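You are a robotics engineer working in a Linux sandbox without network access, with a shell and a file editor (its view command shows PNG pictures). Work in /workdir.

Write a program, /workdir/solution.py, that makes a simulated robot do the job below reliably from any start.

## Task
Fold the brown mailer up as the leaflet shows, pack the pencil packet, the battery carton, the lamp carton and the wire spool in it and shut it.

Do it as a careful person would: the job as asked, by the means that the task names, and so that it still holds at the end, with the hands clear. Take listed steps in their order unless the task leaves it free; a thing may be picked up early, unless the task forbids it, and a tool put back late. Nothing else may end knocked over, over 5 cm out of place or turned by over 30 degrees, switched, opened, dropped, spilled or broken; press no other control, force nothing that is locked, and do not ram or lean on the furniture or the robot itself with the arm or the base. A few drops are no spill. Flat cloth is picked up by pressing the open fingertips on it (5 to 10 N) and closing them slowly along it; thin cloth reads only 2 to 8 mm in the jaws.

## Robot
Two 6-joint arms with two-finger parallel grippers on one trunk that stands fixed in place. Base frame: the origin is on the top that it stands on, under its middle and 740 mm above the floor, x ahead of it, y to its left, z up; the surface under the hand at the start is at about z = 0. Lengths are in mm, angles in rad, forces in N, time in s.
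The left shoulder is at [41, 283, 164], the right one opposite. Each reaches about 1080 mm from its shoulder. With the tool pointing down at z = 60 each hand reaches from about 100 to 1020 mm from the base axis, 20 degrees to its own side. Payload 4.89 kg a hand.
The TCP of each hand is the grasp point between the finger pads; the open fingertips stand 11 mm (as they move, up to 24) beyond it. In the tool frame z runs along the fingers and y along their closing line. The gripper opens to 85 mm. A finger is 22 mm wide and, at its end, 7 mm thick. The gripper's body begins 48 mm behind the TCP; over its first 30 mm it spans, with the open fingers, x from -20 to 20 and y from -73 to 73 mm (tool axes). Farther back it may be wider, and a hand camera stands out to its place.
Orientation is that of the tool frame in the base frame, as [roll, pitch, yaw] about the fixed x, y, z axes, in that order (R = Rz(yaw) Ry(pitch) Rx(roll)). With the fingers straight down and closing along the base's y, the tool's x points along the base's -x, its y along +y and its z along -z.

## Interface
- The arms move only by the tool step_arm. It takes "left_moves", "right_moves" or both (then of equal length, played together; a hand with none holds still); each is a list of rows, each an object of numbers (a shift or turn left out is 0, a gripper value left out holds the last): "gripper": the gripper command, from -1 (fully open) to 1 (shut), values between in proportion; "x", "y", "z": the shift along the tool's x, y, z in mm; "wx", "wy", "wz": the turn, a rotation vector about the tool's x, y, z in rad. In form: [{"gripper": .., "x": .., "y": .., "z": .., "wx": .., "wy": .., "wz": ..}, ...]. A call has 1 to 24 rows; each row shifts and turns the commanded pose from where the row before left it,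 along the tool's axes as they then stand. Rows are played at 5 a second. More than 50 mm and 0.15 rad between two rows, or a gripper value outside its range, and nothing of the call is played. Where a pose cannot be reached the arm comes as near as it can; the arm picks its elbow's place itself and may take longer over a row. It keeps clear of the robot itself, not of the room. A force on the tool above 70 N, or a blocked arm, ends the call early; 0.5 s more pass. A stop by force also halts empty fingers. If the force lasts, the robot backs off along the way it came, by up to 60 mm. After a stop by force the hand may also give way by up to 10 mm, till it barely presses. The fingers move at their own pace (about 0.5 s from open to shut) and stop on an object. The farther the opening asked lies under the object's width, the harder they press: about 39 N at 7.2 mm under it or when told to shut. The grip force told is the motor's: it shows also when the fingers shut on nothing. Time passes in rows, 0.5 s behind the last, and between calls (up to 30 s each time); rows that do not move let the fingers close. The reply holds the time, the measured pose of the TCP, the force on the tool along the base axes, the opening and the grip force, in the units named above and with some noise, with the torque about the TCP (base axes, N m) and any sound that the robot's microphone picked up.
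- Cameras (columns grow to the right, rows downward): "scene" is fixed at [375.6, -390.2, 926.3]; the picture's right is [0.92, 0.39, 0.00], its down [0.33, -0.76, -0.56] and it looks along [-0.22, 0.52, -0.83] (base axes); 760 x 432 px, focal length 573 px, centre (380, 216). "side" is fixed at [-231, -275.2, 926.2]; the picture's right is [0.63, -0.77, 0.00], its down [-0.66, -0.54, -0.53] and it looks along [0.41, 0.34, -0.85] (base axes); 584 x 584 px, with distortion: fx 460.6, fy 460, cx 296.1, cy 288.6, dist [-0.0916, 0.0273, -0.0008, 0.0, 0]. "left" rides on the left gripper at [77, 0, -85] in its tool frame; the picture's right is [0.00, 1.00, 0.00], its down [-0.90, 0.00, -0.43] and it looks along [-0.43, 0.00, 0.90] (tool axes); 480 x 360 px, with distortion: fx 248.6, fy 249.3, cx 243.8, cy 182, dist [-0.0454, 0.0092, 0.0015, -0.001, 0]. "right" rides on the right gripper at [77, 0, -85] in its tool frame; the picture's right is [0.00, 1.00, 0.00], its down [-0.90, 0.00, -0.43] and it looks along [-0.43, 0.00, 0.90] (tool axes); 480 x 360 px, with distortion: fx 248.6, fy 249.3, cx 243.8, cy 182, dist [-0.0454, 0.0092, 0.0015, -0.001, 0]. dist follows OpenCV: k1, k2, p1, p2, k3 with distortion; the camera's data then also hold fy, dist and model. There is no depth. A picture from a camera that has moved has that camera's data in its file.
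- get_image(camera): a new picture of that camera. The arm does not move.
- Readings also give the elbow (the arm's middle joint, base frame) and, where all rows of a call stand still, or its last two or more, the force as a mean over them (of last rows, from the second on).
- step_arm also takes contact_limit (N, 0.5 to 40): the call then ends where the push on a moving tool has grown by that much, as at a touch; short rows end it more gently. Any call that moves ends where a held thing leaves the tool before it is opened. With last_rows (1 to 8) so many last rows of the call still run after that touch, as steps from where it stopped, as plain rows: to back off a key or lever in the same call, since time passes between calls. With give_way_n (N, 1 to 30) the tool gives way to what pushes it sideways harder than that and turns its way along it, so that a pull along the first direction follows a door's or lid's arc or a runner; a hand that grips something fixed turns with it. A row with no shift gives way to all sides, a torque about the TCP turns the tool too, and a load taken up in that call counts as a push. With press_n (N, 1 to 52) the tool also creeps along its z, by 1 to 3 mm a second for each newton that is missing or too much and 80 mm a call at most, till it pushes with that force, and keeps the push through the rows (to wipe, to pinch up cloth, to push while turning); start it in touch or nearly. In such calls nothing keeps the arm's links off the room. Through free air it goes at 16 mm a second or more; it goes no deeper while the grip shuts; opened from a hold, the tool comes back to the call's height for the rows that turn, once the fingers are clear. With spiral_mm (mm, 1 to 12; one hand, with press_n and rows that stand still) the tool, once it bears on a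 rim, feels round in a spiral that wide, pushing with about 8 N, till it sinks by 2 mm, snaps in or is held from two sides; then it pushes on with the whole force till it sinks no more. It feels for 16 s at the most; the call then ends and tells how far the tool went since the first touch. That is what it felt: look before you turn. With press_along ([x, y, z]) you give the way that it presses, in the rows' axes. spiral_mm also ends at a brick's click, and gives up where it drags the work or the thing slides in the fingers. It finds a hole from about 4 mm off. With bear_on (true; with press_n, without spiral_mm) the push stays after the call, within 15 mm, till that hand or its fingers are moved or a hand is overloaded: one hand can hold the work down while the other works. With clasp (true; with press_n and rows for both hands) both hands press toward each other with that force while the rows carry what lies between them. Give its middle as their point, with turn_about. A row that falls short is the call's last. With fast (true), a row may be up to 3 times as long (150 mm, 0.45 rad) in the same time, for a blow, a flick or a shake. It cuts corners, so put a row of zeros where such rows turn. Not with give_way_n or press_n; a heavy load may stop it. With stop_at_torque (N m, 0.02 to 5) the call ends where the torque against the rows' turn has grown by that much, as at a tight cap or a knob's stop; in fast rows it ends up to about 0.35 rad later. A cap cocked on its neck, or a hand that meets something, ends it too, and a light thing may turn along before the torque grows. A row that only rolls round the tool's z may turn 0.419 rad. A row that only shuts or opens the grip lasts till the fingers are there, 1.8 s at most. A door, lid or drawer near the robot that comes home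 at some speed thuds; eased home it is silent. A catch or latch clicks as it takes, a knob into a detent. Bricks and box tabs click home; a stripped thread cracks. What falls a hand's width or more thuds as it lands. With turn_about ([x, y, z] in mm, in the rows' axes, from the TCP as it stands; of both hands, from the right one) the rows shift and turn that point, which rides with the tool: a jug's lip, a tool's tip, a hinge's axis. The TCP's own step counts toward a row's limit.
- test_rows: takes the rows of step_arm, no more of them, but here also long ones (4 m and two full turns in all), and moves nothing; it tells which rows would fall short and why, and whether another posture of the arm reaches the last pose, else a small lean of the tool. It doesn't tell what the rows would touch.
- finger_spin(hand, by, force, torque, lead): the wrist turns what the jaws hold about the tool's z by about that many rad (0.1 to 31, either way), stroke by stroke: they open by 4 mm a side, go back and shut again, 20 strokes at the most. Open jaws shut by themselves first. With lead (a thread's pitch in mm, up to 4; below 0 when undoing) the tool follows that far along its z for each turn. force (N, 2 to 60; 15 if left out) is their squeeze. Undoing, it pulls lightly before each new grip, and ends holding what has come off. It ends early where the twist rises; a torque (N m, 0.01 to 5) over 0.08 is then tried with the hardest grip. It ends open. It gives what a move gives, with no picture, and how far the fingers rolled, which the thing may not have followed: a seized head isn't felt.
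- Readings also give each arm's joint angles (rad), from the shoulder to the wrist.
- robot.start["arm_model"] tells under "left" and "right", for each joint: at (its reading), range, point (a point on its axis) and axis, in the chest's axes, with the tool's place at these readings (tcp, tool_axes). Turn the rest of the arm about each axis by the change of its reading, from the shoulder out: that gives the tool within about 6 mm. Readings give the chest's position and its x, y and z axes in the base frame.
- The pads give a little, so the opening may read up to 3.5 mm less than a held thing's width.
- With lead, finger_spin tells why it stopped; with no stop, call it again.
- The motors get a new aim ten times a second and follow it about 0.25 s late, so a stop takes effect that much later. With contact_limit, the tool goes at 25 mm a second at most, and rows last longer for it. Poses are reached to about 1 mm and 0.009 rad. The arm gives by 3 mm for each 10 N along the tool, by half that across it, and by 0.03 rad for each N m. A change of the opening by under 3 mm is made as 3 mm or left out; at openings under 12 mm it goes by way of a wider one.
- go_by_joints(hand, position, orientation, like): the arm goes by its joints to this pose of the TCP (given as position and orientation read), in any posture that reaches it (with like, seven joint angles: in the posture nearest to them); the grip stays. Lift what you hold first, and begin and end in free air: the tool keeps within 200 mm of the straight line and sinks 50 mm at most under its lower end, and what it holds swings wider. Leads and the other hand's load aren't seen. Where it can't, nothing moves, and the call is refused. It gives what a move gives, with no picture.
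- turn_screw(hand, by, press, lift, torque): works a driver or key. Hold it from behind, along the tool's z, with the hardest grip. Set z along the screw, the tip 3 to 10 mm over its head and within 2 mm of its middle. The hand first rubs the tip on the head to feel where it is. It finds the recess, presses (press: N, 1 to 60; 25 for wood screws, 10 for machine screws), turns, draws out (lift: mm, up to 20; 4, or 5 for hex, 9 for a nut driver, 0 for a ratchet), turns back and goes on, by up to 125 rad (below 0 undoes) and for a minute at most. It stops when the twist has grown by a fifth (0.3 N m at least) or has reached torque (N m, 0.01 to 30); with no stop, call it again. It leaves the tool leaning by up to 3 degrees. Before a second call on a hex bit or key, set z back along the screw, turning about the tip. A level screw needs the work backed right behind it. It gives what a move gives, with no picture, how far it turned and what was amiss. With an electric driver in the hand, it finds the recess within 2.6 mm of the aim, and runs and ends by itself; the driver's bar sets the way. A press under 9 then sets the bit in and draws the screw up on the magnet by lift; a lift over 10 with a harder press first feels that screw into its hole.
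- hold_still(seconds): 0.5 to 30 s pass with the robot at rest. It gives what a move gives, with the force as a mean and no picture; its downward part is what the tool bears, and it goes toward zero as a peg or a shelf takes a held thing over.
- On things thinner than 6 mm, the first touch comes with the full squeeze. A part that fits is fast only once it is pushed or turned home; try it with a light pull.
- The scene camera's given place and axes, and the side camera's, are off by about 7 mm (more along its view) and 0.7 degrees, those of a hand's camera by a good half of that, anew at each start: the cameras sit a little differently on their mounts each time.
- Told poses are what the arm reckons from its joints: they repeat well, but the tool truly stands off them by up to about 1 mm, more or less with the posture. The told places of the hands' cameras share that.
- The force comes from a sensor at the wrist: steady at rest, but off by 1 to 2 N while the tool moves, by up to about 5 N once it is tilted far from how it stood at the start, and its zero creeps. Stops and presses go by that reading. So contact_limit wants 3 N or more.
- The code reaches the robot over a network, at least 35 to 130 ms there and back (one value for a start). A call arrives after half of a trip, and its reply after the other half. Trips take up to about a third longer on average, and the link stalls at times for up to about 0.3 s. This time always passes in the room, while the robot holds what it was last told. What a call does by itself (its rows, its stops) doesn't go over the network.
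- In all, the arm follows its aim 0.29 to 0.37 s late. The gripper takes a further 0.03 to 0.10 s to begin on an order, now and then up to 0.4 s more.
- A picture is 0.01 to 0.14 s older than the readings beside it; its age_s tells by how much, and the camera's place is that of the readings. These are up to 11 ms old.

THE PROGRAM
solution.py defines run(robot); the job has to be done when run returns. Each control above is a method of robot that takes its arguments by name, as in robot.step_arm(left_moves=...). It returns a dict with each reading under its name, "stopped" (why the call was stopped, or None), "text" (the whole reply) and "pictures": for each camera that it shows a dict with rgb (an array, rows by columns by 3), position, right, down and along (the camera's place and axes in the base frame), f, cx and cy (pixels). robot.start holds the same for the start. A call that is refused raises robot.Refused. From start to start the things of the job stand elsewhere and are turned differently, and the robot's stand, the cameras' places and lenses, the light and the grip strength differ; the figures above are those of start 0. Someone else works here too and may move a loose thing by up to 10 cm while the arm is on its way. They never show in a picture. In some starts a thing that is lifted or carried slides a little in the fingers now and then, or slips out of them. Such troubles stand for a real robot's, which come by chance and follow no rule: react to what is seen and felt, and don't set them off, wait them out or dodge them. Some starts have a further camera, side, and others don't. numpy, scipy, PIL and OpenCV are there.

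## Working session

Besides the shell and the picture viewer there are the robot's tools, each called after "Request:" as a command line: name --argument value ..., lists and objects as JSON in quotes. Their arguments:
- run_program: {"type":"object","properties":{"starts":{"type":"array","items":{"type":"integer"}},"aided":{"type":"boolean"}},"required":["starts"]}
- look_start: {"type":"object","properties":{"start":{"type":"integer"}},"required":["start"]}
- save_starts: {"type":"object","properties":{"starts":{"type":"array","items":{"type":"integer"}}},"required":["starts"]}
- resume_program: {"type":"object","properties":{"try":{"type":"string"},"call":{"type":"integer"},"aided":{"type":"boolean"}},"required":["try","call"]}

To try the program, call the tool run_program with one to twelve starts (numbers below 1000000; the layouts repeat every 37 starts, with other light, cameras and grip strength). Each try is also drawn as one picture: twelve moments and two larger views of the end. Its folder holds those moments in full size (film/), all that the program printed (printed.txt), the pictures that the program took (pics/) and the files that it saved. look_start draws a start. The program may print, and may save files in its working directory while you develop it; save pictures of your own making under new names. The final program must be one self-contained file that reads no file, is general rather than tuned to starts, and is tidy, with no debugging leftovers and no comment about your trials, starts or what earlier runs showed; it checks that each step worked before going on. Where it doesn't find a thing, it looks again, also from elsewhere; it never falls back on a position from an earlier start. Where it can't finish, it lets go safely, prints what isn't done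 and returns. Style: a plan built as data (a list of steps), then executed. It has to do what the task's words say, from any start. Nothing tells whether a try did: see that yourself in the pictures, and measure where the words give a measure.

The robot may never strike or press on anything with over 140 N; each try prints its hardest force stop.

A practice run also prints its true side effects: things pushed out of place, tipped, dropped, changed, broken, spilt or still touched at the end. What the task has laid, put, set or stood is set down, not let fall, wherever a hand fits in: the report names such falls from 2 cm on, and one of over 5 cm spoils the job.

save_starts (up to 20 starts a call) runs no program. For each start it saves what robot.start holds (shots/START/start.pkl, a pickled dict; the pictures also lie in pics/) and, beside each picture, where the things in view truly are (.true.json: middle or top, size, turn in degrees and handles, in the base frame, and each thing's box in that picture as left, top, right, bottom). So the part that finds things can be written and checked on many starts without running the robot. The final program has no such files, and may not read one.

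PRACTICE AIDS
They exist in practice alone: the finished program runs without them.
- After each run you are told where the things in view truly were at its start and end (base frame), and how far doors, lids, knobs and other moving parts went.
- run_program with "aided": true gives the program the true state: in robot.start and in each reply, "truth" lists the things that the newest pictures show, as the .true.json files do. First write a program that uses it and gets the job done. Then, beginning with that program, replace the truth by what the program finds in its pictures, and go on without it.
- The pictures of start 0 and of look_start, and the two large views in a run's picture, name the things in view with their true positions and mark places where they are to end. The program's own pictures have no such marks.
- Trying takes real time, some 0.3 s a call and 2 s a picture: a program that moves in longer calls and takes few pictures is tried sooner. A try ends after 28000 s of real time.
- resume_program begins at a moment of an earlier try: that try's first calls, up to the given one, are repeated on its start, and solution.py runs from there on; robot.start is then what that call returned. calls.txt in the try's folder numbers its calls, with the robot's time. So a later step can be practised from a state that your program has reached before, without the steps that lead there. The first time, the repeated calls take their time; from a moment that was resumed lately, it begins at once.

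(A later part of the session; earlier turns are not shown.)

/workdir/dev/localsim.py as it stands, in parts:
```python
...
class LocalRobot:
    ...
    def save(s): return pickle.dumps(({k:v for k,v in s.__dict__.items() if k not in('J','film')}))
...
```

Request:
run_program --starts '[37001,74009,111011,148010,185020,222021,259022,296023,333024,370025]'

```text
start 37001: the program ran to its end; ended at 874 s after 541 calls; force stops 0; side effects: none; picture: runs/119_start37001/film.png
truly, at the start (base frame, mm): brown mailer middle [79.0, 240.0, 2.0], turned -80.0 degrees; pencil packet middle [220.0, -180.0, 13.0], turned -87.0 degrees; brown mailer inside top [83.0, 241.0, 3.0], turned -80.0 degrees; battery carton middle [158.0, -168.0, 14.0], turned -95.0 degrees; lamp carton middle [95.0, -191.0, 13.0], turned -84.0 degrees; wire spool middle [30.0, -173.0, 14.0], turned -90.0 degrees; mailer leaflet middle [534.0, 112.0, 133.0], turned -86.0 degrees; brown mailer tuck flap middle [339.0, 288.0, 2.0], turned to -0.0 degrees (shut 90.0, open 0.0); brown mailer right lid wing middle [276.0, 164.0, 2.0], turned to 0.0 degrees (shut 90.0, open 0.0); calculator middle [620.0, -475.0, 10.0], turned -102.0 degrees; brown mailer lid middle [255.0, 273.0, 2.0], turned to -0.0 degrees (shut 90.0, open 0.0); grey work board middle [555.0, 155.0, 700.0], turned -90.0 degrees; tower base middle [555.0, 155.0, 708.0], turned -90.0 degrees; brown mailer left lid wing middle [236.0, 381.0, 2.0], turned to 0.0 degrees (shut 90.0, open 0.0); orange t-shirt middle [359.0, -441.0, 39.0], its own corners (two of the hem, then the upper outer ends) [[419.0, -417.0, 5.0], [368.0, -464.0, 5.0], [251.0, -431.0, 5.0], [334.0, -402.0, 5.0]], the middle of its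 top edge [343.0, -419.0, 80.0], 17% lying open; spacer sleeve middle [490.0, 325.0, 712.0], turned -90.0 degrees
truly, at the end (base frame, mm): brown mailer middle [276.0, 104.0, 2.0], turned -97.0 degrees; pencil packet middle [286.0, 160.0, 12.0], turned -4.0 degrees; battery carton middle [294.0, 46.0, 13.0], turned 1.0 degrees; wire spool middle [246.0, 81.0, 13.0], turned -109.0 degrees; brown mailer right wall top middle [264.0, 10.0, 65.0], turned to 77.4 degrees (shut 90.0, open 0.0); brown mailer left wall top middle [288.0, 199.0, 64.0], turned to 92.2 degrees (shut 90.0, open 0.0); brown mailer right lid wing middle [266.0, 18.0, 39.0], turned to 89.1 degrees (shut 90.0, open 0.0); brown mailer right outer wall middle [264.0, 7.0, 33.0], turned to 89.7 degrees (shut 90.0, open 0.0); brown mailer right inner wall middle [265.0, 14.0, 35.0], turned to 101.8 degrees (shut 90.0, open 0.0); brown mailer left outer wall middle [289.0, 202.0, 33.0], turned to 89.6 degrees (shut 90.0, open 0.0); brown mailer left lid wing middle [288.0, 191.0, 39.0], turned to 89.0 degrees (shut 90.0, open 0.0); brown mailer left inner wall middle [288.0, 195.0, 33.0], turned to 87.1 degrees (shut 90.0, open 0.0); brown mailer right front ear middle [232.0, 14.0, 32.0], turned to 89.5 degrees (shut 90.0, open 0.0); brown mailer left front ear middle [256.0, 203.0, 32.0], turned to 89.5 degrees (shut 90.0, open 0.0); brown mailer lid middle [277.0, 104.0, 62.0], turned to 91.2 degrees (shut 90.0, open 0.0); brown mailer back wall middle [334.0, 97.0, 33.0], turned to 91.1 degrees (shut 90.0, open 0.0)
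truly, parts that move: brown mailer tuck flap turns from 90 (shut) to 0 (open) degrees: -0 at the start, -42.2 to 117 on the way, 88.4 at the end; brown mailer right lid wing turns from 90 (shut) to 0 (open) degrees: 0 at the start, -0.1 to 172 on the way, 89.1 at the end; brown mailer lid turns from 90 (shut) to 0 (open) degrees: -0 at the start, -59.9 to 91.2 on the way, 91.2 at the end; brown mailer left lid wing turns from 90 (shut) to 0 (open) degrees: 0 at the start, -0.8 to 172 on the way, 89 at the end; brown mailer back wall turns from 90 (shut) to 0 (open) degrees: -0 at the start, -0.1 to 147.2 on the way, 91.1 at the end; brown mailer right back ear turns from 90 (shut) to 0 (open) degrees: 0 at the start, -26.4 to 160.7 on the way, 89.5 at the end; brown mailer left back ear turns from 90 (shut) to 0 (open) degrees: 0 at the start, -26.4 to 172 on the way, 89.5 at the end; brown mailer right outer wall turns from 90 (shut) to 0 (open) degrees: -0 at the start, -0.1 to 95 on the way, 89.7 at the end
The mailer is folded, packed and shut.

start 74009: the program ran to its end; ended at 912 s after 534 calls; force stops 0; side effects: none; picture: runs/119_start74009/film.png
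truly, at the start (base frame, mm): brown mailer middle [110.0, 180.0, 2.0], turned -78.0 degrees; pencil packet middle [215.0, -165.0, 13.0], turned -87.0 degrees; brown mailer inside top [113.0, 181.0, 3.0], turned -78.0 degrees; battery carton middle [153.0, -153.0, 14.0], turned -95.0 degrees; lamp carton middle [90.0, -175.0, 13.0], turned -84.0 degrees; wire spool middle [25.0, -157.0, 14.0], turned -90.0 degrees; calculator middle [620.0, -475.0, 10.0], turned -102.0 degrees; mailer leaflet middle [554.0, 84.0, 133.0], turned -107.0 degrees; orange t-shirt middle [359.0, -441.0, 39.0], its own corners (two of the hem, then the upper outer ends) [[419.0, -417.0, 5.0], [368.0, -464.0, 5.0], [251.0, -430.0, 5.0], [334.0, -402.0, 5.0]], the middle of its top edge [343.0, -419.0, 80.0], 17% lying open; shirt tub middle [340.0, -455.0, 35.0], turned 0.0 degrees; brown mailer tuck flap middle [369.0, 233.0, 2.0], turned to -0.0 degrees (shut 90.0, open 0.0)
truly, at the end (base frame, mm): brown mailer middle [278.0, 98.0, 2.0], turned -97.0 degrees; pencil packet middle [291.0, 157.0, 12.0], turned -7.0 degrees; brown mailer inside top [282.0, 98.0, 3.0], turned -97.0 degrees; battery carton middle [297.0, 40.0, 13.0], turned 0.0 degrees; lamp carton middle [301.0, 103.0, 12.0], turned -7.0 degrees; wire spool middle [250.0, 76.0, 13.0], turned -109.0 degrees; brown mailer right wall top middle [267.0, 4.0, 65.0], turned to 84.9 degrees (shut 90.0, open 0.0); brown mailer left wall top middle [289.0, 193.0, 65.0], turned to 84.1 degrees (shut 90.0, open 0.0); brown mailer right back ear middle [299.0, 0.0, 31.0], turned to 89.5 degrees (shut 90.0, open 0.0); brown mailer right lid wing middle [269.0, 11.0, 39.0], turned to 89.1 degrees (shut 90.0, open 0.0); brown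 mailer right outer wall middle [267.0, 0.0, 33.0], turned to 89.6 degrees (shut 90.0, open 0.0); brown mailer right inner wall middle [268.0, 7.0, 34.0], turned to 94.5 degrees (shut 90.0, open 0.0); brown mailer left back ear middle [321.0, 189.0, 31.0], turned to 89.5 degrees (shut 90.0, open 0.0); brown mailer left outer wall middle [289.0, 196.0, 33.0], turned to 89.6 degrees (shut 90.0, open 0.0); brown mailer left lid wing middle [289.0, 185.0, 39.0], turned to 89.1 degrees (shut 90.0, open 0.0); brown mailer left inner wall middle [289.0, 189.0, 34.0], turned to 95.2 degrees (shut 90.0, open 0.0)
truly, parts that move: brown mailer tuck flap turns from 90 (shut) to 0 (open) degrees: -0 at the start, -42.2 to 119 on the way, 88.3 at the end; brown mailer lid turns from 90 (shut) to 0 (open) degrees: -0 at the start, -59.3 to 91.3 on the way, 91.3 at the end; brown mailer left lid wing turns from 90 (shut) to 0 (open) degrees: 0 at the start, -0.9 to 172 on the way, 89.1 at the end; brown mailer right lid wing turns from 90 (shut) to 0 (open) degrees: 0 at the start, 0 to 172 on the way, 89.1 at the end; brown mailer back wall turns from 90 (shut) to 0 (open) degrees: -0 at the start, -0.1 to 146.8 on the way, 91 at the end; brown mailer left back ear turns from 90 (shut) to 0 (open) degrees: 0 at the start, -25.2 to 172 on the way, 89.5 at the end; brown mailer right back ear turns from 90 (shut) to 0 (open) degrees: 0 at the start, -25.2 to 160.9 on the way, 89.5 at the end; brown mailer right inner wall turns from 90 (shut) to 0 (open) degrees: 0 at the start, 0 to 137.7 on the way, 94.5 at the end
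The mailer is folded, packed and shut.

start 111011: the program ran to its end; ended at 948 s after 539 calls; force stops 0; side effects: none; picture: runs/119_start111011/film.png
truly, at the start (base frame, mm): brown mailer middle [124.0, 176.0, 2.0], turned -77.0 degrees; pencil packet middle [217.0, -166.0, 13.0], turned -87.0 degrees; brown mailer inside top [128.0, 177.0, 3.0], turned -77.0 degrees; battery carton middle [155.0, -154.0, 14.0], turned -95.0 degrees; lamp carton middle [92.0, -176.0, 13.0], turned -84.0 degrees; wire spool middle [27.0, -158.0, 14.0], turned -90.0 degrees; mailer leaflet middle [562.0, 111.0, 133.0], turned -105.0 degrees; brown mailer tuck flap middle [382.0, 235.0, 2.0], turned to -0.0 degrees (shut 90.0, open 0.0); calculator middle [620.0, -475.0, 10.0], turned -102.0 degrees; brown mailer right lid wing middle [325.0, 109.0, 2.0], turned to 0.0 degrees (shut 90.0, open 0.0); brown mailer lid middle [299.0, 216.0, 2.0], turned to -0.0 degrees (shut 90.0, open 0.0); brown mailer left lid wing middle [275.0, 324.0, 2.0], turned to 0.0 degrees (shut 90.0, open 0.0); orange t-shirt middle [359.0, -441.0, 39.0], its own corners (two of the hem, then the upper outer ends) [[419.0, -417.0, 5.0], [368.0, -464.0, 5.0], [251.0, -430.0, 5.0], [334.0, -402.0, 5.0]], the middle of its top edge [343.0, -419.0, 80.0], 17% lying open; grey work board middle [555.0, 155.0, 700.0], turned -90.0 degrees; brown mailer right back ear middle [239.0, 78.0, 2.0], turned to 0.0 degrees (shut 90.0, open 0.0); brown mailer back wall middle [213.0, 196.0, 2.0], turned to -0.0 degrees (shut 90.0, open 0.0)
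truly, at the end (base frame, mm): brown mailer middle [278.0, 102.0, 2.0], turned -97.0 degrees; pencil packet middle [288.0, 159.0, 12.0], turned -7.0 degrees; brown mailer inside top [282.0, 101.0, 3.0], turned -97.0 degrees; battery carton middle [300.0, 46.0, 13.0], turned 6.0 degrees; lamp carton middle [301.0, 104.0, 12.0], turned -6.0 degrees; wire spool middle [250.0, 78.0, 13.0], turned -109.0 degrees; brown mailer right wall top middle [267.0, 7.0, 65.0], turned to 83.2 degrees (shut 90.0, open 0.0); brown mailer left wall top middle [289.0, 197.0, 65.0], turned to 87.7 degrees (shut 90.0, open 0.0); brown mailer right back ear middle [299.0, 4.0, 31.0], turned to 89.5 degrees (shut 90.0, open 0.0); brown mailer right lid wing middle [269.0, 15.0, 39.0], turned to 89.4 degrees (shut 90.0, open 0.0); brown mailer right outer wall middle [267.0, 4.0, 33.0], turned to 89.6 degrees (shut 90.0, open 0.0); brown mailer right inner wall middle [268.0, 11.0, 34.0], turned to 96.1 degrees (shut 90.0, open 0.0); brown mailer left back ear middle [321.0, 193.0, 31.0], turned to 89.5 degrees (shut 90.0, open 0.0); brown mailer left outer wall middle [290.0, 200.0, 33.0], turned to 89.6 degrees (shut 90.0, open 0.0); brown mailer left lid wing middle [289.0, 189.0, 39.0], turned to 89.3 degrees (shut 90.0, open 0.0); brown mailer left inner wall middle [289.0, 193.0, 34.0], turned to 91.7 degrees (shut 90.0, open 0.0)
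truly, parts that move: brown mailer tuck flap turns from 90 (shut) to 0 (open) degrees: -0 at the start, -41.7 to 117.3 on the way, 88.4 at the end; brown mailer right lid wing turns from 90 (shut) to 0 (open) degrees: 0 at the start, 0 to 172 on the way, 89.4 at the end; brown mailer lid turns from 90 (shut) to 0 (open) degrees: -0 at the start, -59.3 to 91.2 on the way, 91.2 at the end; brown mailer left lid wing turns from 90 (shut) to 0 (open) degrees: 0 at the start, -0.8 to 172 on the way, 89.3 at the end; brown mailer right back ear turns from 90 (shut) to 0 (open) degrees: 0 at the start, -25.6 to 159.1 on the way, 89.5 at the end; brown mailer back wall turns from 90 (shut) to 0 (open) degrees: -0 at the start, -0.1 to 146.8 on the way, 91.1 at the end; brown mailer left back ear turns from 90 (shut) to 0 (open) degrees: 0 at the start, -25.6 to 172 on the way, 89.5 at the end; brown mailer right inner wall turns from 90 (shut) to 0 (open) degrees: 0 at the start, 0 to 138.6 on the way, 96.1 at the end
The mailer is folded, packed and shut.

start 148010: the program ran to its end; ended at 884 s after 547 calls; force stops 0; side effects: none; picture: runs/119_start148010/film.png
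truly, at the start (base frame, mm): brown mailer middle [122.0, 227.0, 2.0], turned -87.0 degrees; pencil packet middle [224.0, -162.0, 13.0], turned -87.0 degrees; brown mailer inside top [126.0, 227.0, 3.0], turned -87.0 degrees; battery carton middle [162.0, -150.0, 14.0], turned -95.0 degrees; lamp carton middle [99.0, -172.0, 13.0], turned -84.0 degrees; wire spool middle [34.0, -154.0, 14.0], turned -90.0 degrees; mailer leaflet middle [539.0, 115.0, 133.0], turned -109.0 degrees; brown mailer tuck flap middle [386.0, 240.0, 2.0], turned to -0.0 degrees (shut 90.0, open 0.0); orange t-shirt middle [359.0, -441.0, 39.0], its own corners (two of the hem, then the upper outer ends) [[419.0, -417.0, 5.0], [368.0, -464.0, 5.0], [251.0, -431.0, 5.0], [334.0, -402.0, 5.0]], the middle of its top edge [343.0, -419.0, 80.0], 17% lying open; brown mailer lid middle [301.0, 236.0, 2.0], turned to -0.0 degrees (shut 90.0, open 0.0); brown mailer left lid wing middle [296.0, 346.0, 2.0], turned to 0.0 degrees (shut 90.0, open 0.0); calculator middle [620.0, -475.0, 10.0], turned -102.0 degrees; shirt tub middle [340.0, -455.0, 35.0], turned 0.0 degrees; brown mailer right lid wing middle [307.0, 126.0, 2.0], turned to 0.0 degrees (shut 90.0, open 0.0); brown mailer back wall middle [212.0, 232.0, 2.0], turned to -0.0 degrees (shut 90.0, open 0.0); brown mailer left back ear middle [205.0, 352.0, 2.0], turned to 0.0 degrees (shut 90.0, open 0.0)
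truly, at the end (base frame, mm): brown mailer middle [275.0, 104.0, 2.0], turned -97.0 degrees; pencil packet middle [285.0, 162.0, 12.0], turned -3.0 degrees; brown mailer inside top [279.0, 104.0, 3.0], turned -97.0 degrees; battery carton middle [295.0, 47.0, 13.0], turned 1.0 degrees; lamp carton middle [297.0, 108.0, 12.0], turned -8.0 degrees; wire spool middle [246.0, 81.0, 13.0], turned -109.0 degrees; brown mailer right wall top middle [264.0, 10.0, 65.0], turned to 87.2 degrees (shut 90.0, open 0.0); brown mailer left wall top middle [287.0, 199.0, 65.0], turned to 79.4 degrees (shut 90.0, open 0.0); brown mailer right back ear middle [295.0, 6.0, 31.0], turned to 89.5 degrees (shut 90.0, open 0.0); brown mailer right lid wing middle [265.0, 17.0, 39.0], turned to 89.1 degrees (shut 90.0, open 0.0); brown mailer right outer wall middle [263.0, 6.0, 33.0], turned to 89.6 degrees (shut 90.0, open 0.0); brown mailer right inner wall middle [264.0, 14.0, 34.0], turned to 92.1 degrees (shut 90.0, open 0.0); brown mailer left back ear middle [319.0, 195.0, 31.0], turned to 89.5 degrees (shut 90.0, open 0.0); brown mailer left outer wall middle [288.0, 202.0, 33.0], turned to 89.7 degrees (shut 90.0, open 0.0); brown mailer left lid wing middle [287.0, 191.0, 39.0], turned to 89.6 degrees (shut 90.0, open 0.0); brown mailer left inner wall middle [287.0, 195.0, 35.0], turned to 99.8 degrees (shut 90.0, open 0.0)
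truly, parts that move: brown mailer tuck flap turns from 90 (shut) to 0 (open) degrees: -0 at the start, -42.1 to 117 on the way, 88.5 at the end; brown mailer lid turns from 90 (shut) to 0 (open) degrees: -0 at the start, -59 to 91.1 on the way, 91.1 at the end; brown mailer left lid wing turns from 90 (shut) to 0 (open) degrees: 0 at the start, -1 to 172 on the way, 89.6 at the end; brown mailer right lid wing turns from 90 (shut) to 0 (open) degrees: 0 at the start, -0.5 to 172 on the way, 89.1 at the end; brown mailer back wall turns from 90 (shut) to 0 (open) degrees: -0 at the start, -0 to 147.1 on the way, 91.2 at the end; brown mailer left back ear turns from 90 (shut) to 0 (open) degrees: 0 at the start, -26.2 to 172 on the way, 89.5 at the end; brown mailer right back ear turns from 90 (shut) to 0 (open) degrees: 0 at the start, -26.2 to 160.3 on the way, 89.5 at the end; brown mailer right outer wall turns from 90 (shut) to 0 (open) degrees: -0 at the start, -0.1 to 97.7 on the way, 89.6 at the end
The mailer is folded, packed and shut.

start 185020: the program ran to its end; ended at 975 s after 563 calls; force stops 0; side effects: none; picture: runs/119_start185020/film.png
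truly, at the start (base frame, mm): brown mailer middle [6.0, 198.0, 2.0], turned -79.0 degrees; pencil packet middle [210.0, -170.0, 13.0], turned -88.0 degrees; brown mailer inside top [10.0, 199.0, 3.0], turned -79.0 degrees; battery carton middle [148.0, -157.0, 14.0], turned -96.0 degrees; lamp carton middle [85.0, -179.0, 13.0], turned -85.0 degrees; wire spool middle [20.0, -160.0, 14.0], turned -91.0 degrees; mailer leaflet middle [596.0, 41.0, 133.0], turned -86.0 degrees; calculator middle [620.0, -475.0, 10.0], turned -102.0 degrees; orange t-shirt middle [359.0, -441.0, 39.0], its own corners (two of the hem, then the upper outer ends) [[419.0, -417.0, 5.0], [368.0, -464.0, 5.0], [251.0, -430.0, 5.0], [334.0, -402.0, 5.0]], the middle of its top edge [343.0, -419.0, 80.0], 17% lying open; shirt tub middle [340.0, -455.0, 35.0], turned 0.0 degrees; grey work board middle [555.0, 155.0, 700.0], turned -90.0 degrees; brown mailer tuck flap middle [266.0, 248.0, 2.0], turned to -0.0 degrees (shut 90.0, open 0.0)
truly, at the end (base frame, mm): brown mailer middle [274.0, 105.0, 2.0], turned -97.0 degrees; pencil packet middle [285.0, 160.0, 12.0], turned -8.0 degrees; brown mailer inside top [278.0, 104.0, 3.0], turned -97.0 degrees; battery carton middle [292.0, 47.0, 13.0], turned 1.0 degrees; lamp carton middle [297.0, 106.0, 12.0], turned -7.0 degrees; wire spool middle [245.0, 79.0, 13.0], turned -110.0 degrees; brown mailer right wall top middle [263.0, 10.0, 65.0], turned to 83.9 degrees (shut 90.0, open 0.0); brown mailer left wall top middle [286.0, 199.0, 64.0], turned to 93.1 degrees (shut 90.0, open 0.0); brown mailer right back ear middle [295.0, 7.0, 31.0], turned to 89.5 degrees (shut 90.0, open 0.0); brown mailer right lid wing middle [264.0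, 18.0, 39.0], turned to 89.2 degrees (shut 90.0, open 0.0); brown mailer right outer wall middle [262.0, 7.0, 33.0], turned to 89.6 degrees (shut 90.0, open 0.0); brown mailer right inner wall middle [263.0, 14.0, 34.0], turned to 95.4 degrees (shut 90.0, open 0.0); brown mailer left outer wall middle [286.0, 203.0, 33.0], turned to 89.6 degrees (shut 90.0, open 0.0); brown mailer left lid wing middle [285.0, 191.0, 39.0], turned to 89.4 degrees (shut 90.0, open 0.0); brown mailer left inner wall middle [285.0, 196.0, 33.0], turned to 86.3 degrees (shut 90.0, open 0.0); brown mailer right front ear middle [230.0, 14.0, 32.0], turned to 89.5 degrees (shut 90.0, open 0.0)
truly, parts that move: brown mailer tuck flap turns from 90 (shut) to 0 (open) degrees: -0 at the start, -42.2 to 117.2 on the way, 88.4 at the end; brown mailer lid turns from 90 (shut) to 0 (open) degrees: -0 at the start, -59.7 to 91.2 on the way, 91.2 at the end; brown mailer right lid wing turns from 90 (shut) to 0 (open) degrees: 0 at the start, 0 to 172 on the way, 89.2 at the end; brown mailer left lid wing turns from 90 (shut) to 0 (open) degrees: 0 at the start, -0.9 to 172 on the way, 89.4 at the end; brown mailer back wall turns from 90 (shut) to 0 (open) degrees: -0 at the start, -0.1 to 147.3 on the way, 91.1 at the end; brown mailer right back ear turns from 90 (shut) to 0 (open) degrees: 0 at the start, -26.8 to 158.8 on the way, 89.5 at the end; brown mailer right outer wall turns from 90 (shut) to 0 (open) degrees: -0 at the start, -0.1 to 98.1 on the way, 89.6 at the end; brown mailer right wall top turns from 90 (shut) to 0 (open) degrees: 0 at the start, 0 to 87.4 on the way, 83.9 at the end
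While trying to pack the battery carton: stopped in row 5 (left hand): the held thing left the tool; the commanded pose is now the measured one; the battery carton is not in the box.
The mailer is folded, packed and shut.

start 222021: the program ran to its end; ended at 965 s after 558 calls; force stops 0; side effects: none; picture: runs/119_start222021/film.png
truly, at the start (base frame, mm): brown mailer middle [59.0, 171.0, 2.0], turned -75.0 degrees; pencil packet middle [207.0, -181.0, 13.0], turned -88.0 degrees; brown mailer inside top [63.0, 172.0, 3.0], turned -75.0 degrees; battery carton middle [145.0, -168.0, 14.0], turned -96.0 degrees; lamp carton middle [82.0, -189.0, 13.0], turned -85.0 degrees; wire spool middle [17.0, -170.0, 14.0], turned -91.0 degrees; mailer leaflet middle [540.0, 134.0, 133.0], turned -85.0 degrees; orange t-shirt middle [359.0, -441.0, 39.0], its own corners (two of the hem, then the upper outer ends) [[419.0, -417.0, 5.0], [368.0, -464.0, 5.0], [251.0, -430.0, 5.0], [334.0, -402.0, 5.0]], the middle of its top edge [343.0, -419.0, 80.0], 17% lying open; shirt tub middle [340.0, -455.0, 35.0], turned 0.0 degrees; calculator middle [620.0, -475.0, 10.0], turned -102.0 degrees; brown mailer right lid wing middle [261.0, 110.0, 2.0], turned to 0.0 degrees (shut 90.0, open 0.0); brown mailer tuck flap middle [315.0, 239.0, 2.0], turned to -0.0 degrees (shut 90.0, open 0.0); grey work board middle [555.0, 155.0, 700.0], turned -90.0 degrees; tower base middle [555.0, 155.0, 708.0], turned -90.0 degrees
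truly, at the end (base frame, mm): brown mailer middle [275.0, 103.0, 2.0], turned -95.0 degrees; pencil packet middle [283.0, 158.0, 12.0], turned -4.0 degrees; brown mailer inside top [279.0, 103.0, 3.0], turned -95.0 degrees; battery carton middle [298.0, 47.0, 13.0], turned 9.0 degrees; lamp carton middle [296.0, 104.0, 12.0], turned -5.0 degrees; wire spool middle [245.0, 77.0, 13.0], turned -109.0 degrees; brown mailer right wall top middle [266.0, 8.0, 65.0], turned to 84.8 degrees (shut 90.0, open 0.0); brown mailer left wall top middle [284.0, 198.0, 65.0], turned to 86.4 degrees (shut 90.0, open 0.0); brown mailer right back ear middle [298.0, 6.0, 31.0], turned to 89.5 degrees (shut 90.0, open 0.0); brown mailer right lid wing middle [268.0, 16.0, 39.0], turned to 89.5 degrees (shut 90.0, open 0.0); brown mailer right outer wall middle [266.0, 5.0, 33.0], turned to 89.6 degrees (shut 90.0, open 0.0); brown mailer right inner wall middle [267.0, 12.0, 34.0], turned to 94.5 degrees (shut 90.0, open 0.0); brown mailer left back ear middle [316.0, 195.0, 31.0], turned to 89.5 degrees (shut 90.0, open 0.0); brown mailer left outer wall middle [284.0, 201.0, 33.0], turned to 89.6 degrees (shut 90.0, open 0.0); brown mailer left lid wing middle [284.0, 190.0, 39.0], turned to 89.2 degrees (shut 90.0, open 0.0); brown mailer left inner wall middle [284.0, 194.0, 34.0], turned to 92.9 degrees (shut 90.0, open 0.0)
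truly, parts that move: brown mailer right lid wing turns from 90 (shut) to 0 (open) degrees: 0 at the start, -1.9 to 172 on the way, 89.5 at the end; brown mailer tuck flap turns from 90 (shut) to 0 (open) degrees: -0 at the start, -41.9 to 117.3 on the way, 88.2 at the end; brown mailer lid turns from 90 (shut) to 0 (open) degrees: -0 at the start, -59.5 to 91.4 on the way, 91.4 at the end; brown mailer left lid wing turns from 90 (shut) to 0 (open) degrees: 0 at the start, -0.7 to 172 on the way, 89.2 at the end; brown mailer back wall turns from 90 (shut) to 0 (open) degrees: -0 at the start, -0.1 to 147.8 on the way, 91 at the end; brown mailer right back ear turns from 90 (shut) to 0 (open) degrees: 0 at the start, -28.1 to 160.2 on the way, 89.5 at the end; brown mailer left back ear turns from 90 (shut) to 0 (open) degrees: 0 at the start, -28.1 to 172 on the way, 89.5 at the end; brown mailer right outer wall turns from 90 (shut) to 0 (open) degrees: -0 at the start, -0.1 to 97.7 on the way, 89.6 at the end
While trying to pack the battery carton: the left fingers shut to 0 mm; the battery carton is not in the box.
The mailer is folded, packed and shut.

start 259022: the program ran to its end; ended at 875 s after 537 calls; force stops 0; side effects: none; picture: runs/119_start259022/film.png
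truly, at the start (base frame, mm): brown mailer middle [28.0, 201.0, 2.0], turned -110.0 degrees; pencil packet middle [215.0, -165.0, 13.0], turned -87.0 degrees; brown mailer inside top [31.0, 200.0, 3.0], turned -110.0 degrees; battery carton middle [153.0, -153.0, 14.0], turned -95.0 degrees; lamp carton middle [90.0, -175.0, 13.0], turned -84.0 degrees; wire spool middle [25.0, -157.0, 14.0], turned -90.0 degrees; mailer leaflet middle [546.0, 72.0, 133.0], turned -96.0 degrees; calculator middle [620.0, -475.0, 10.0], turned -102.0 degrees; orange t-shirt middle [359.0, -441.0, 39.0], its own corners (two of the hem, then the upper outer ends) [[419.0, -417.0, 5.0], [368.0, -464.0, 5.0], [251.0, -431.0, 5.0], [334.0, -402.0, 5.0]], the middle of its top edge [343.0, -419.0, 80.0], 17% lying open; shirt tub middle [340.0, -455.0, 35.0], turned 0.0 degrees
truly, at the end (base frame, mm): brown mailer middle [275.0, 103.0, 2.0], turned -97.0 degrees; pencil packet middle [285.0, 159.0, 12.0], turned -6.0 degrees; brown mailer inside top [279.0, 103.0, 3.0], turned -97.0 degrees; battery carton middle [291.0, 47.0, 13.0], turned 0.0 degrees; lamp carton middle [293.0, 104.0, 12.0], turned -8.0 degrees; wire spool middle [243.0, 78.0, 13.0], turned -109.0 degrees; brown mailer right wall top middle [263.0, 9.0, 65.0], turned to 82.4 degrees (shut 90.0, open 0.0); brown mailer left wall top middle [287.0, 198.0, 64.0], turned to 93.3 degrees (shut 90.0, open 0.0); brown mailer right back ear middle [294.0, 5.0, 31.0], turned to 89.5 degrees (shut 90.0, open 0.0); brown mailer right lid wing middle [264.0, 17.0, 39.0], turned to 89.1 degrees (shut 90.0, open 0.0); brown mailer right outer wall middle [262.0, 6.0, 33.0], turned to 89.6 degrees (shut 90.0, open 0.0);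 brown mailer right inner wall middle [263.0, 13.0, 34.0], turned to 96.9 degrees (shut 90.0, open 0.0); brown mailer left back ear middle [319.0, 194.0, 31.0], turned to 89.5 degrees (shut 90.0, open 0.0); brown mailer left outer wall middle [287.0, 201.0, 33.0], turned to 89.6 degrees (shut 90.0, open 0.0); brown mailer left lid wing middle [286.0, 190.0, 39.0], turned to 89.0 degrees (shut 90.0, open 0.0); brown mailer left inner wall middle [286.0, 194.0, 33.0], turned to 86.1 degrees (shut 90.0, open 0.0)
truly, parts that move: brown mailer left lid wing turns from 90 (shut) to 0 (open) degrees: 0 at the start, -0.9 to 172 on the way, 89 at the end; brown mailer tuck flap turns from 90 (shut) to 0 (open) degrees: -0 at the start, -41.9 to 117.8 on the way, 88.4 at the end; brown mailer lid turns from 90 (shut) to 0 (open) degrees: -0 at the start, -59.7 to 91.2 on the way, 91.2 at the end; brown mailer left back ear turns from 90 (shut) to 0 (open) degrees: 0 at the start, -27.1 to 172 on the way, 89.5 at the end; brown mailer right lid wing turns from 90 (shut) to 0 (open) degrees: 0 at the start, -1.6 to 172 on the way, 89.1 at the end; brown mailer back wall turns from 90 (shut) to 0 (open) degrees: -0 at the start, -0.1 to 147.4 on the way, 91.1 at the end; brown mailer left outer wall turns from 90 (shut) to 0 (open) degrees: -0 at the start, -0 to 90.4 on the way, 89.6 at the end; brown mailer left wall top turns from 90 (shut) to 0 (open) degrees: 0 at the start, -0.3 to 98.1 on the way, 93.3 at the end
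The mailer is folded, packed and shut.

start 296023: the program ran to its end; ended at 906 s after 532 calls; force stops 0; side effects: none; picture: runs/119_start296023/film.png
truly, at the start (base frame, mm): brown mailer middle [115.0, 199.0, 2.0], turned -116.0 degrees; pencil packet middle [216.0, -161.0, 13.0], turned -87.0 degrees; brown mailer inside top [119.0, 197.0, 3.0], turned -116.0 degrees; battery carton middle [154.0, -149.0, 14.0], turned -95.0 degrees; lamp carton middle [91.0, -170.0, 13.0], turned -84.0 degrees; wire spool middle [26.0, -152.0, 14.0], turned -90.0 degrees; mailer leaflet middle [582.0, 178.0, 133.0], turned -85.0 degrees; grey work board middle [555.0, 155.0, 700.0], turned -90.0 degrees; orange t-shirt middle [359.0, -441.0, 39.0], its own corners (two of the hem, then the upper outer ends) [[419.0, -417.0, 5.0], [368.0, -464.0, 5.0], [251.0, -431.0, 5.0], [334.0, -402.0, 5.0]], the middle of its top edge [343.0, -419.0, 80.0], 17% lying open; brown mailer left lid wing middle [326.0, 219.0, 2.0], turned to 0.0 degrees (shut 90.0, open 0.0); brown mailer tuck flap middle [353.0, 82.0, 2.0], turned to -0.0 degrees (shut 90.0, open 0.0); calculator middle [620.0, -475.0, 10.0], turned -102.0 degrees; shirt tub middle [340.0, -455.0, 35.0], turned 0.0 degrees
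truly, at the end (base frame, mm): brown mailer middle [274.0, 105.0, 2.0], turned -97.0 degrees; pencil packet middle [283.0, 160.0, 12.0], turned -4.0 degrees; brown mailer inside top [278.0, 105.0, 3.0], turned -97.0 degrees; battery carton middle [294.0, 46.0, 13.0], turned 3.0 degrees; lamp carton middle [297.0, 106.0, 12.0], turned -7.0 degrees; wire spool middle [244.0, 81.0, 13.0], turned -109.0 degrees; brown mailer right wall top middle [263.0, 10.0, 65.0], turned to 78.9 degrees (shut 90.0, open 0.0); brown mailer left wall top middle [285.0, 200.0, 64.0], turned to 93.0 degrees (shut 90.0, open 0.0); brown mailer right back ear middle [295.0, 7.0, 31.0], turned to 89.5 degrees (shut 90.0, open 0.0); brown mailer right lid wing middle [264.0, 18.0, 39.0], turned to 89.1 degrees (shut 90.0, open 0.0); brown mailer right outer wall middle [262.0, 7.0, 33.0], turned to 89.7 degrees (shut 90.0, open 0.0); brown mailer right inner wall middle [263.0, 14.0, 35.0], turned to 100.4 degrees (shut 90.0, open 0.0); brown mailer left back ear middle [317.0, 196.0, 31.0], turned to 89.5 degrees (shut 90.0, open 0.0); brown mailer left outer wall middle [285.0, 203.0, 33.0], turned to 89.6 degrees (shut 90.0, open 0.0); brown mailer left lid wing middle [285.0, 192.0, 39.0], turned to 89.1 degrees (shut 90.0, open 0.0); brown mailer left inner wall middle [284.0, 196.0, 33.0], turned to 86.3 degrees (shut 90.0, open 0.0)
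truly, parts that move: brown mailer left lid wing turns from 90 (shut) to 0 (open) degrees: 0 at the start, -0.7 to 172 on the way, 89.1 at the end; brown mailer tuck flap turns from 90 (shut) to 0 (open) degrees: -0 at the start, -41.8 to 117.3 on the way, 88.3 at the end; brown mailer left back ear turns from 90 (shut) to 0 (open) degrees: 0 at the start, -26.4 to 172 on the way, 89.5 at the end; brown mailer lid turns from 90 (shut) to 0 (open) degrees: -0 at the start, -59 to 91.3 on the way, 91.3 at the end; brown mailer right lid wing turns from 90 (shut) to 0 (open) degrees: 0 at the start, 0 to 172 on the way, 89.1 at the end; brown mailer back wall turns from 90 (shut) to 0 (open) degrees: -0 at the start, -0 to 147.2 on the way, 91 at the end; brown mailer left wall top turns from 90 (shut) to 0 (open) degrees: 0 at the start, -0.2 to 94.7 on the way, 93 at the end; brown mailer left inner wall turns from 90 (shut) to 0 (open) degrees: 0 at the start, 0 to 133.7 on the way, 86.3 at the end
The mailer is folded, packed and shut.

start 333024: the program ran to its end; ended at 919 s after 541 calls; force stops 0; side effects: none; picture: runs/119_start333024/film.png
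truly, at the start (base frame, mm): brown mailer middle [50.0, 235.0, 2.0], turned -91.0 degrees; pencil packet middle [219.0, -148.0, 13.0], turned -87.0 degrees; brown mailer inside top [54.0, 235.0, 3.0], turned -91.0 degrees; battery carton middle [157.0, -135.0, 14.0], turned -95.0 degrees; lamp carton middle [94.0, -157.0, 13.0], turned -84.0 degrees; wire spool middle [29.0, -139.0, 14.0], turned -90.0 degrees; mailer leaflet middle [530.0, 81.0, 133.0], turned -90.0 degrees; brown mailer tuck flap middle [315.0, 232.0, 2.0], turned to -0.0 degrees (shut 90.0, open 0.0); brown mailer right lid wing middle [229.0, 123.0, 2.0], turned to 0.0 degrees (shut 90.0, open 0.0); brown mailer left lid wing middle [231.0, 343.0, 2.0], turned to 0.0 degrees (shut 90.0, open 0.0); brown mailer lid middle [230.0, 233.0, 2.0], turned to -0.0 degrees (shut 90.0, open 0.0); goods tray middle [124.0, -147.0, 6.0], turned -90.0 degrees; orange t-shirt middle [359.0, -441.0, 39.0], its own corners (two of the hem, then the upper outer ends) [[419.0, -417.0, 5.0], [368.0, -464.0, 5.0], [251.0, -431.0, 5.0], [334.0, -402.0, 5.0]], the middle of its top edge [343.0, -419.0, 80.0], 17% lying open; brown mailer right back ear middle [138.0, 113.0, 2.0], turned to 0.0 degrees (shut 90.0, open 0.0)
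truly, at the end (base frame, mm): brown mailer middle [274.0, 101.0, 2.0], turned -96.0 degrees; pencil packet middle [284.0, 159.0, 12.0], turned -5.0 degrees; brown mailer inside top [278.0, 101.0, 3.0], turned -96.0 degrees; battery carton middle [293.0, 46.0, 13.0], turned 0.0 degrees; lamp carton middle [295.0, 104.0, 12.0], turned -6.0 degrees; wire spool middle [244.0, 76.0, 13.0], turned -108.0 degrees; brown mailer right wall top middle [264.0, 7.0, 65.0], turned to 83.7 degrees (shut 90.0, open 0.0); brown mailer left wall top middle [284.0, 196.0, 65.0], turned to 87.8 degrees (shut 90.0, open 0.0); brown mailer right back ear middle [296.0, 3.0, 31.0], turned to 89.5 degrees (shut 90.0, open 0.0); brown mailer right lid wing middle [266.0, 14.0, 39.0], turned to 89.1 degrees (shut 90.0, open 0.0); brown mailer right outer wall middle [264.0, 3.0, 33.0], turned to 89.6 degrees (shut 90.0, open 0.0); brown mailer right inner wall middle [265.0, 10.0, 34.0], turned to 95.6 degrees (shut 90.0, open 0.0); brown mailer left back ear middle [316.0, 193.0, 31.0], turned to 89.5 degrees (shut 90.0, open 0.0); brown mailer left outer wall middle [284.0, 199.0, 33.0], turned to 89.6 degrees (shut 90.0, open 0.0); brown mailer left lid wing middle [284.0, 188.0, 39.0], turned to 89.2 degrees (shut 90.0, open 0.0); brown mailer left inner wall middle [283.0, 192.0, 34.0], turned to 91.5 degrees (shut 90.0, open 0.0)
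truly, parts that move: brown mailer tuck flap turns from 90 (shut) to 0 (open) degrees: -0 at the start, -42 to 117.5 on the way, 88.4 at the end; brown mailer right lid wing turns from 90 (shut) to 0 (open) degrees: 0 at the start, -2 to 172 on the way, 89.1 at the end; brown mailer left lid wing turns from 90 (shut) to 0 (open) degrees: 0 at the start, -0.6 to 172 on the way, 89.2 at the end; brown mailer lid turns from 90 (shut) to 0 (open) degrees: -0 at the start, -59.6 to 91.2 on the way, 91.2 at the end; brown mailer right back ear turns from 90 (shut) to 0 (open) degrees: 0 at the start, -27.4 to 159.9 on the way, 89.5 at the end; brown mailer back wall turns from 90 (shut) to 0 (open) degrees: -0 at the start, -0 to 147.4 on the way, 91.1 at the end; brown mailer left back ear turns from 90 (shut) to 0 (open) degrees: 0 at the start, -27.4 to 172 on the way, 89.5 at the end; brown mailer right outer wall turns from 90 (shut) to 0 (open) degrees: -0 at the start, -0.1 to 97.6 on the way, 89.6 at the end
The mailer is folded, packed and shut.

start 370025: the program ran to its end; ended at 892 s after 536 calls; force stops 0; side effects: none; picture: runs/119_start370025/film.png
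truly, at the start (base frame, mm): brown mailer middle [8.0, 166.0, 2.0], turned -82.0 degrees; pencil packet middle [215.0, -165.0, 13.0], turned -87.0 degrees; brown mailer inside top [12.0, 167.0, 3.0], turned -82.0 degrees; battery carton middle [153.0, -153.0, 14.0], turned -95.0 degrees; lamp carton middle [90.0, -175.0, 13.0], turned -84.0 degrees; wire spool middle [25.0, -157.0, 14.0], turned -90.0 degrees; orange t-shirt middle [359.0, -441.0, 39.0], its own corners (two of the hem, then the upper outer ends) [[419.0, -417.0, 5.0], [368.0, -464.0, 5.0], [251.0, -430.0, 5.0], [334.0, -402.0, 5.0]], the middle of its top edge [343.0, -419.0, 80.0], 17% lying open; mailer leaflet middle [611.0, 171.0, 133.0], turned -91.0 degrees; shirt tub middle [340.0, -455.0, 35.0], turned 0.0 degrees; grey work board middle [555.0, 155.0, 700.0], turned -90.0 degrees; calculator middle [620.0, -475.0, 10.0], turned -102.0 degrees
truly, at the end (base frame, mm): brown mailer middle [274.0, 100.0, 2.0], turned -96.0 degrees; pencil packet middle [282.0, 159.0, 12.0], turned -6.0 degrees; brown mailer inside top [278.0, 100.0, 3.0], turned -96.0 degrees; battery carton middle [294.0, 46.0, 13.0], turned 0.0 degrees; lamp carton middle [294.0, 105.0, 12.0], turned -6.0 degrees; wire spool middle [244.0, 75.0, 13.0], turned -108.0 degrees; brown mailer right wall top middle [264.0, 6.0, 65.0], turned to 87.3 degrees (shut 90.0, open 0.0); brown mailer left wall top middle [283.0, 195.0, 64.0], turned to 92.6 degrees (shut 90.0, open 0.0); brown mailer right back ear middle [296.0, 3.0, 31.0], turned to 89.5 degrees (shut 90.0, open 0.0); brown mailer right lid wing middle [265.0, 13.0, 39.0], turned to 89.1 degrees (shut 90.0, open 0.0); brown mailer right outer wall middle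 [264.0, 2.0, 33.0], turned to 89.6 degrees (shut 90.0, open 0.0); brown mailer right inner wall middle [264.0, 10.0, 34.0], turned to 92.0 degrees (shut 90.0, open 0.0); brown mailer left back ear middle [315.0, 192.0, 31.0], turned to 89.5 degrees (shut 90.0, open 0.0); brown mailer left outer wall middle [284.0, 198.0, 33.0], turned to 89.6 degrees (shut 90.0, open 0.0); brown mailer left lid wing middle [283.0, 187.0, 39.0], turned to 89.1 degrees (shut 90.0, open 0.0); brown mailer left inner wall middle [283.0, 191.0, 33.0], turned to 86.8 degrees (shut 90.0, open 0.0)
truly, parts that move: brown mailer tuck flap turns from 90 (shut) to 0 (open) degrees: -0 at the start, -42.1 to 117.2 on the way, 88.3 at the end; brown mailer lid turns from 90 (shut) to 0 (open) degrees: -0 at the start, -59.4 to 91.3 on the way, 91.2 at the end; brown mailer left lid wing turns from 90 (shut) to 0 (open) degrees: 0 at the start, -0.9 to 172 on the way, 89.1 at the end; brown mailer right lid wing turns from 90 (shut) to 0 (open) degrees: 0 at the start, -1.5 to 172 on the way, 89.1 at the end; brown mailer back wall turns from 90 (shut) to 0 (open) degrees: -0 at the start, -0.1 to 147.4 on the way, 91.1 at the end; brown mailer left back ear turns from 90 (shut) to 0 (open) degrees: 0 at the start, -27.3 to 172 on the way, 89.5 at the end; brown mailer right back ear turns from 90 (shut) to 0 (open) degrees: 0 at the start, -27.3 to 161 on the way, 89.5 at the end; brown mailer right outer wall turns from 90 (shut) to 0 (open) degrees: -0 at the start, -0.1 to 97.6 on the way, 89.6 at the end
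The mailer is folded, packed and shut.
```

```bash
cd /workdir; cmp solution.py runs/119_start37001/solution.py && cmp solution.py runs/118_start184/solution.py && echo "same file as tested"; python3 -m pyflakes solution.py; grep -n -E "^(import|from) " solution.py; grep -c -i -E 'truth|pickle|open\(' solution.py; python3 - <<'E'
import glob
from PIL import Image
fs=sorted(glob.glob('/workdir/runs/119_start37001/pics/*.png'))
print(len(fs),[f.split('/')[-1] for f in fs[-14:]])
sel=fs[-12:]
W=Image.new('RGB',(4*320,3*240))
for i,f in enumerate(sel): W.paste(Image.open(f).convert('RGB').resize((320,240)),(i%4*320,i//4*240))
W.save('/workdir/tmp/end37001.png')
E
```

```text
same file as tested
7:import re
8:from collections import namedtuple
10:import cv2
11:import numpy as np
0
62 ['473_left.png', '480_left.png', '484_left.png', '488_left.png', '497_left.png', '504_left.png', '507_left.png', '523_right.png', '529_left.png', '544_left.png', '552_left.png', '561_right.png', '585_left.png', '592_right.png']
python3.13: No module named pyflakes
```

View /workdir/tmp/end37001.png

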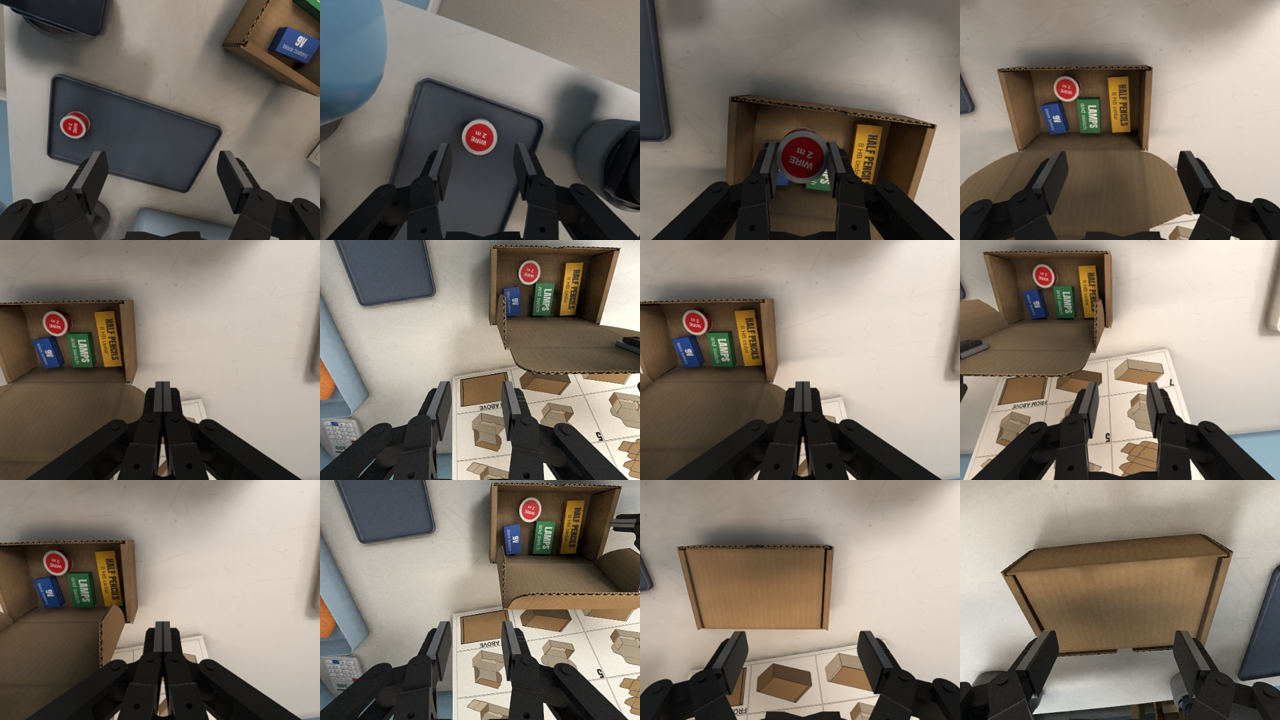

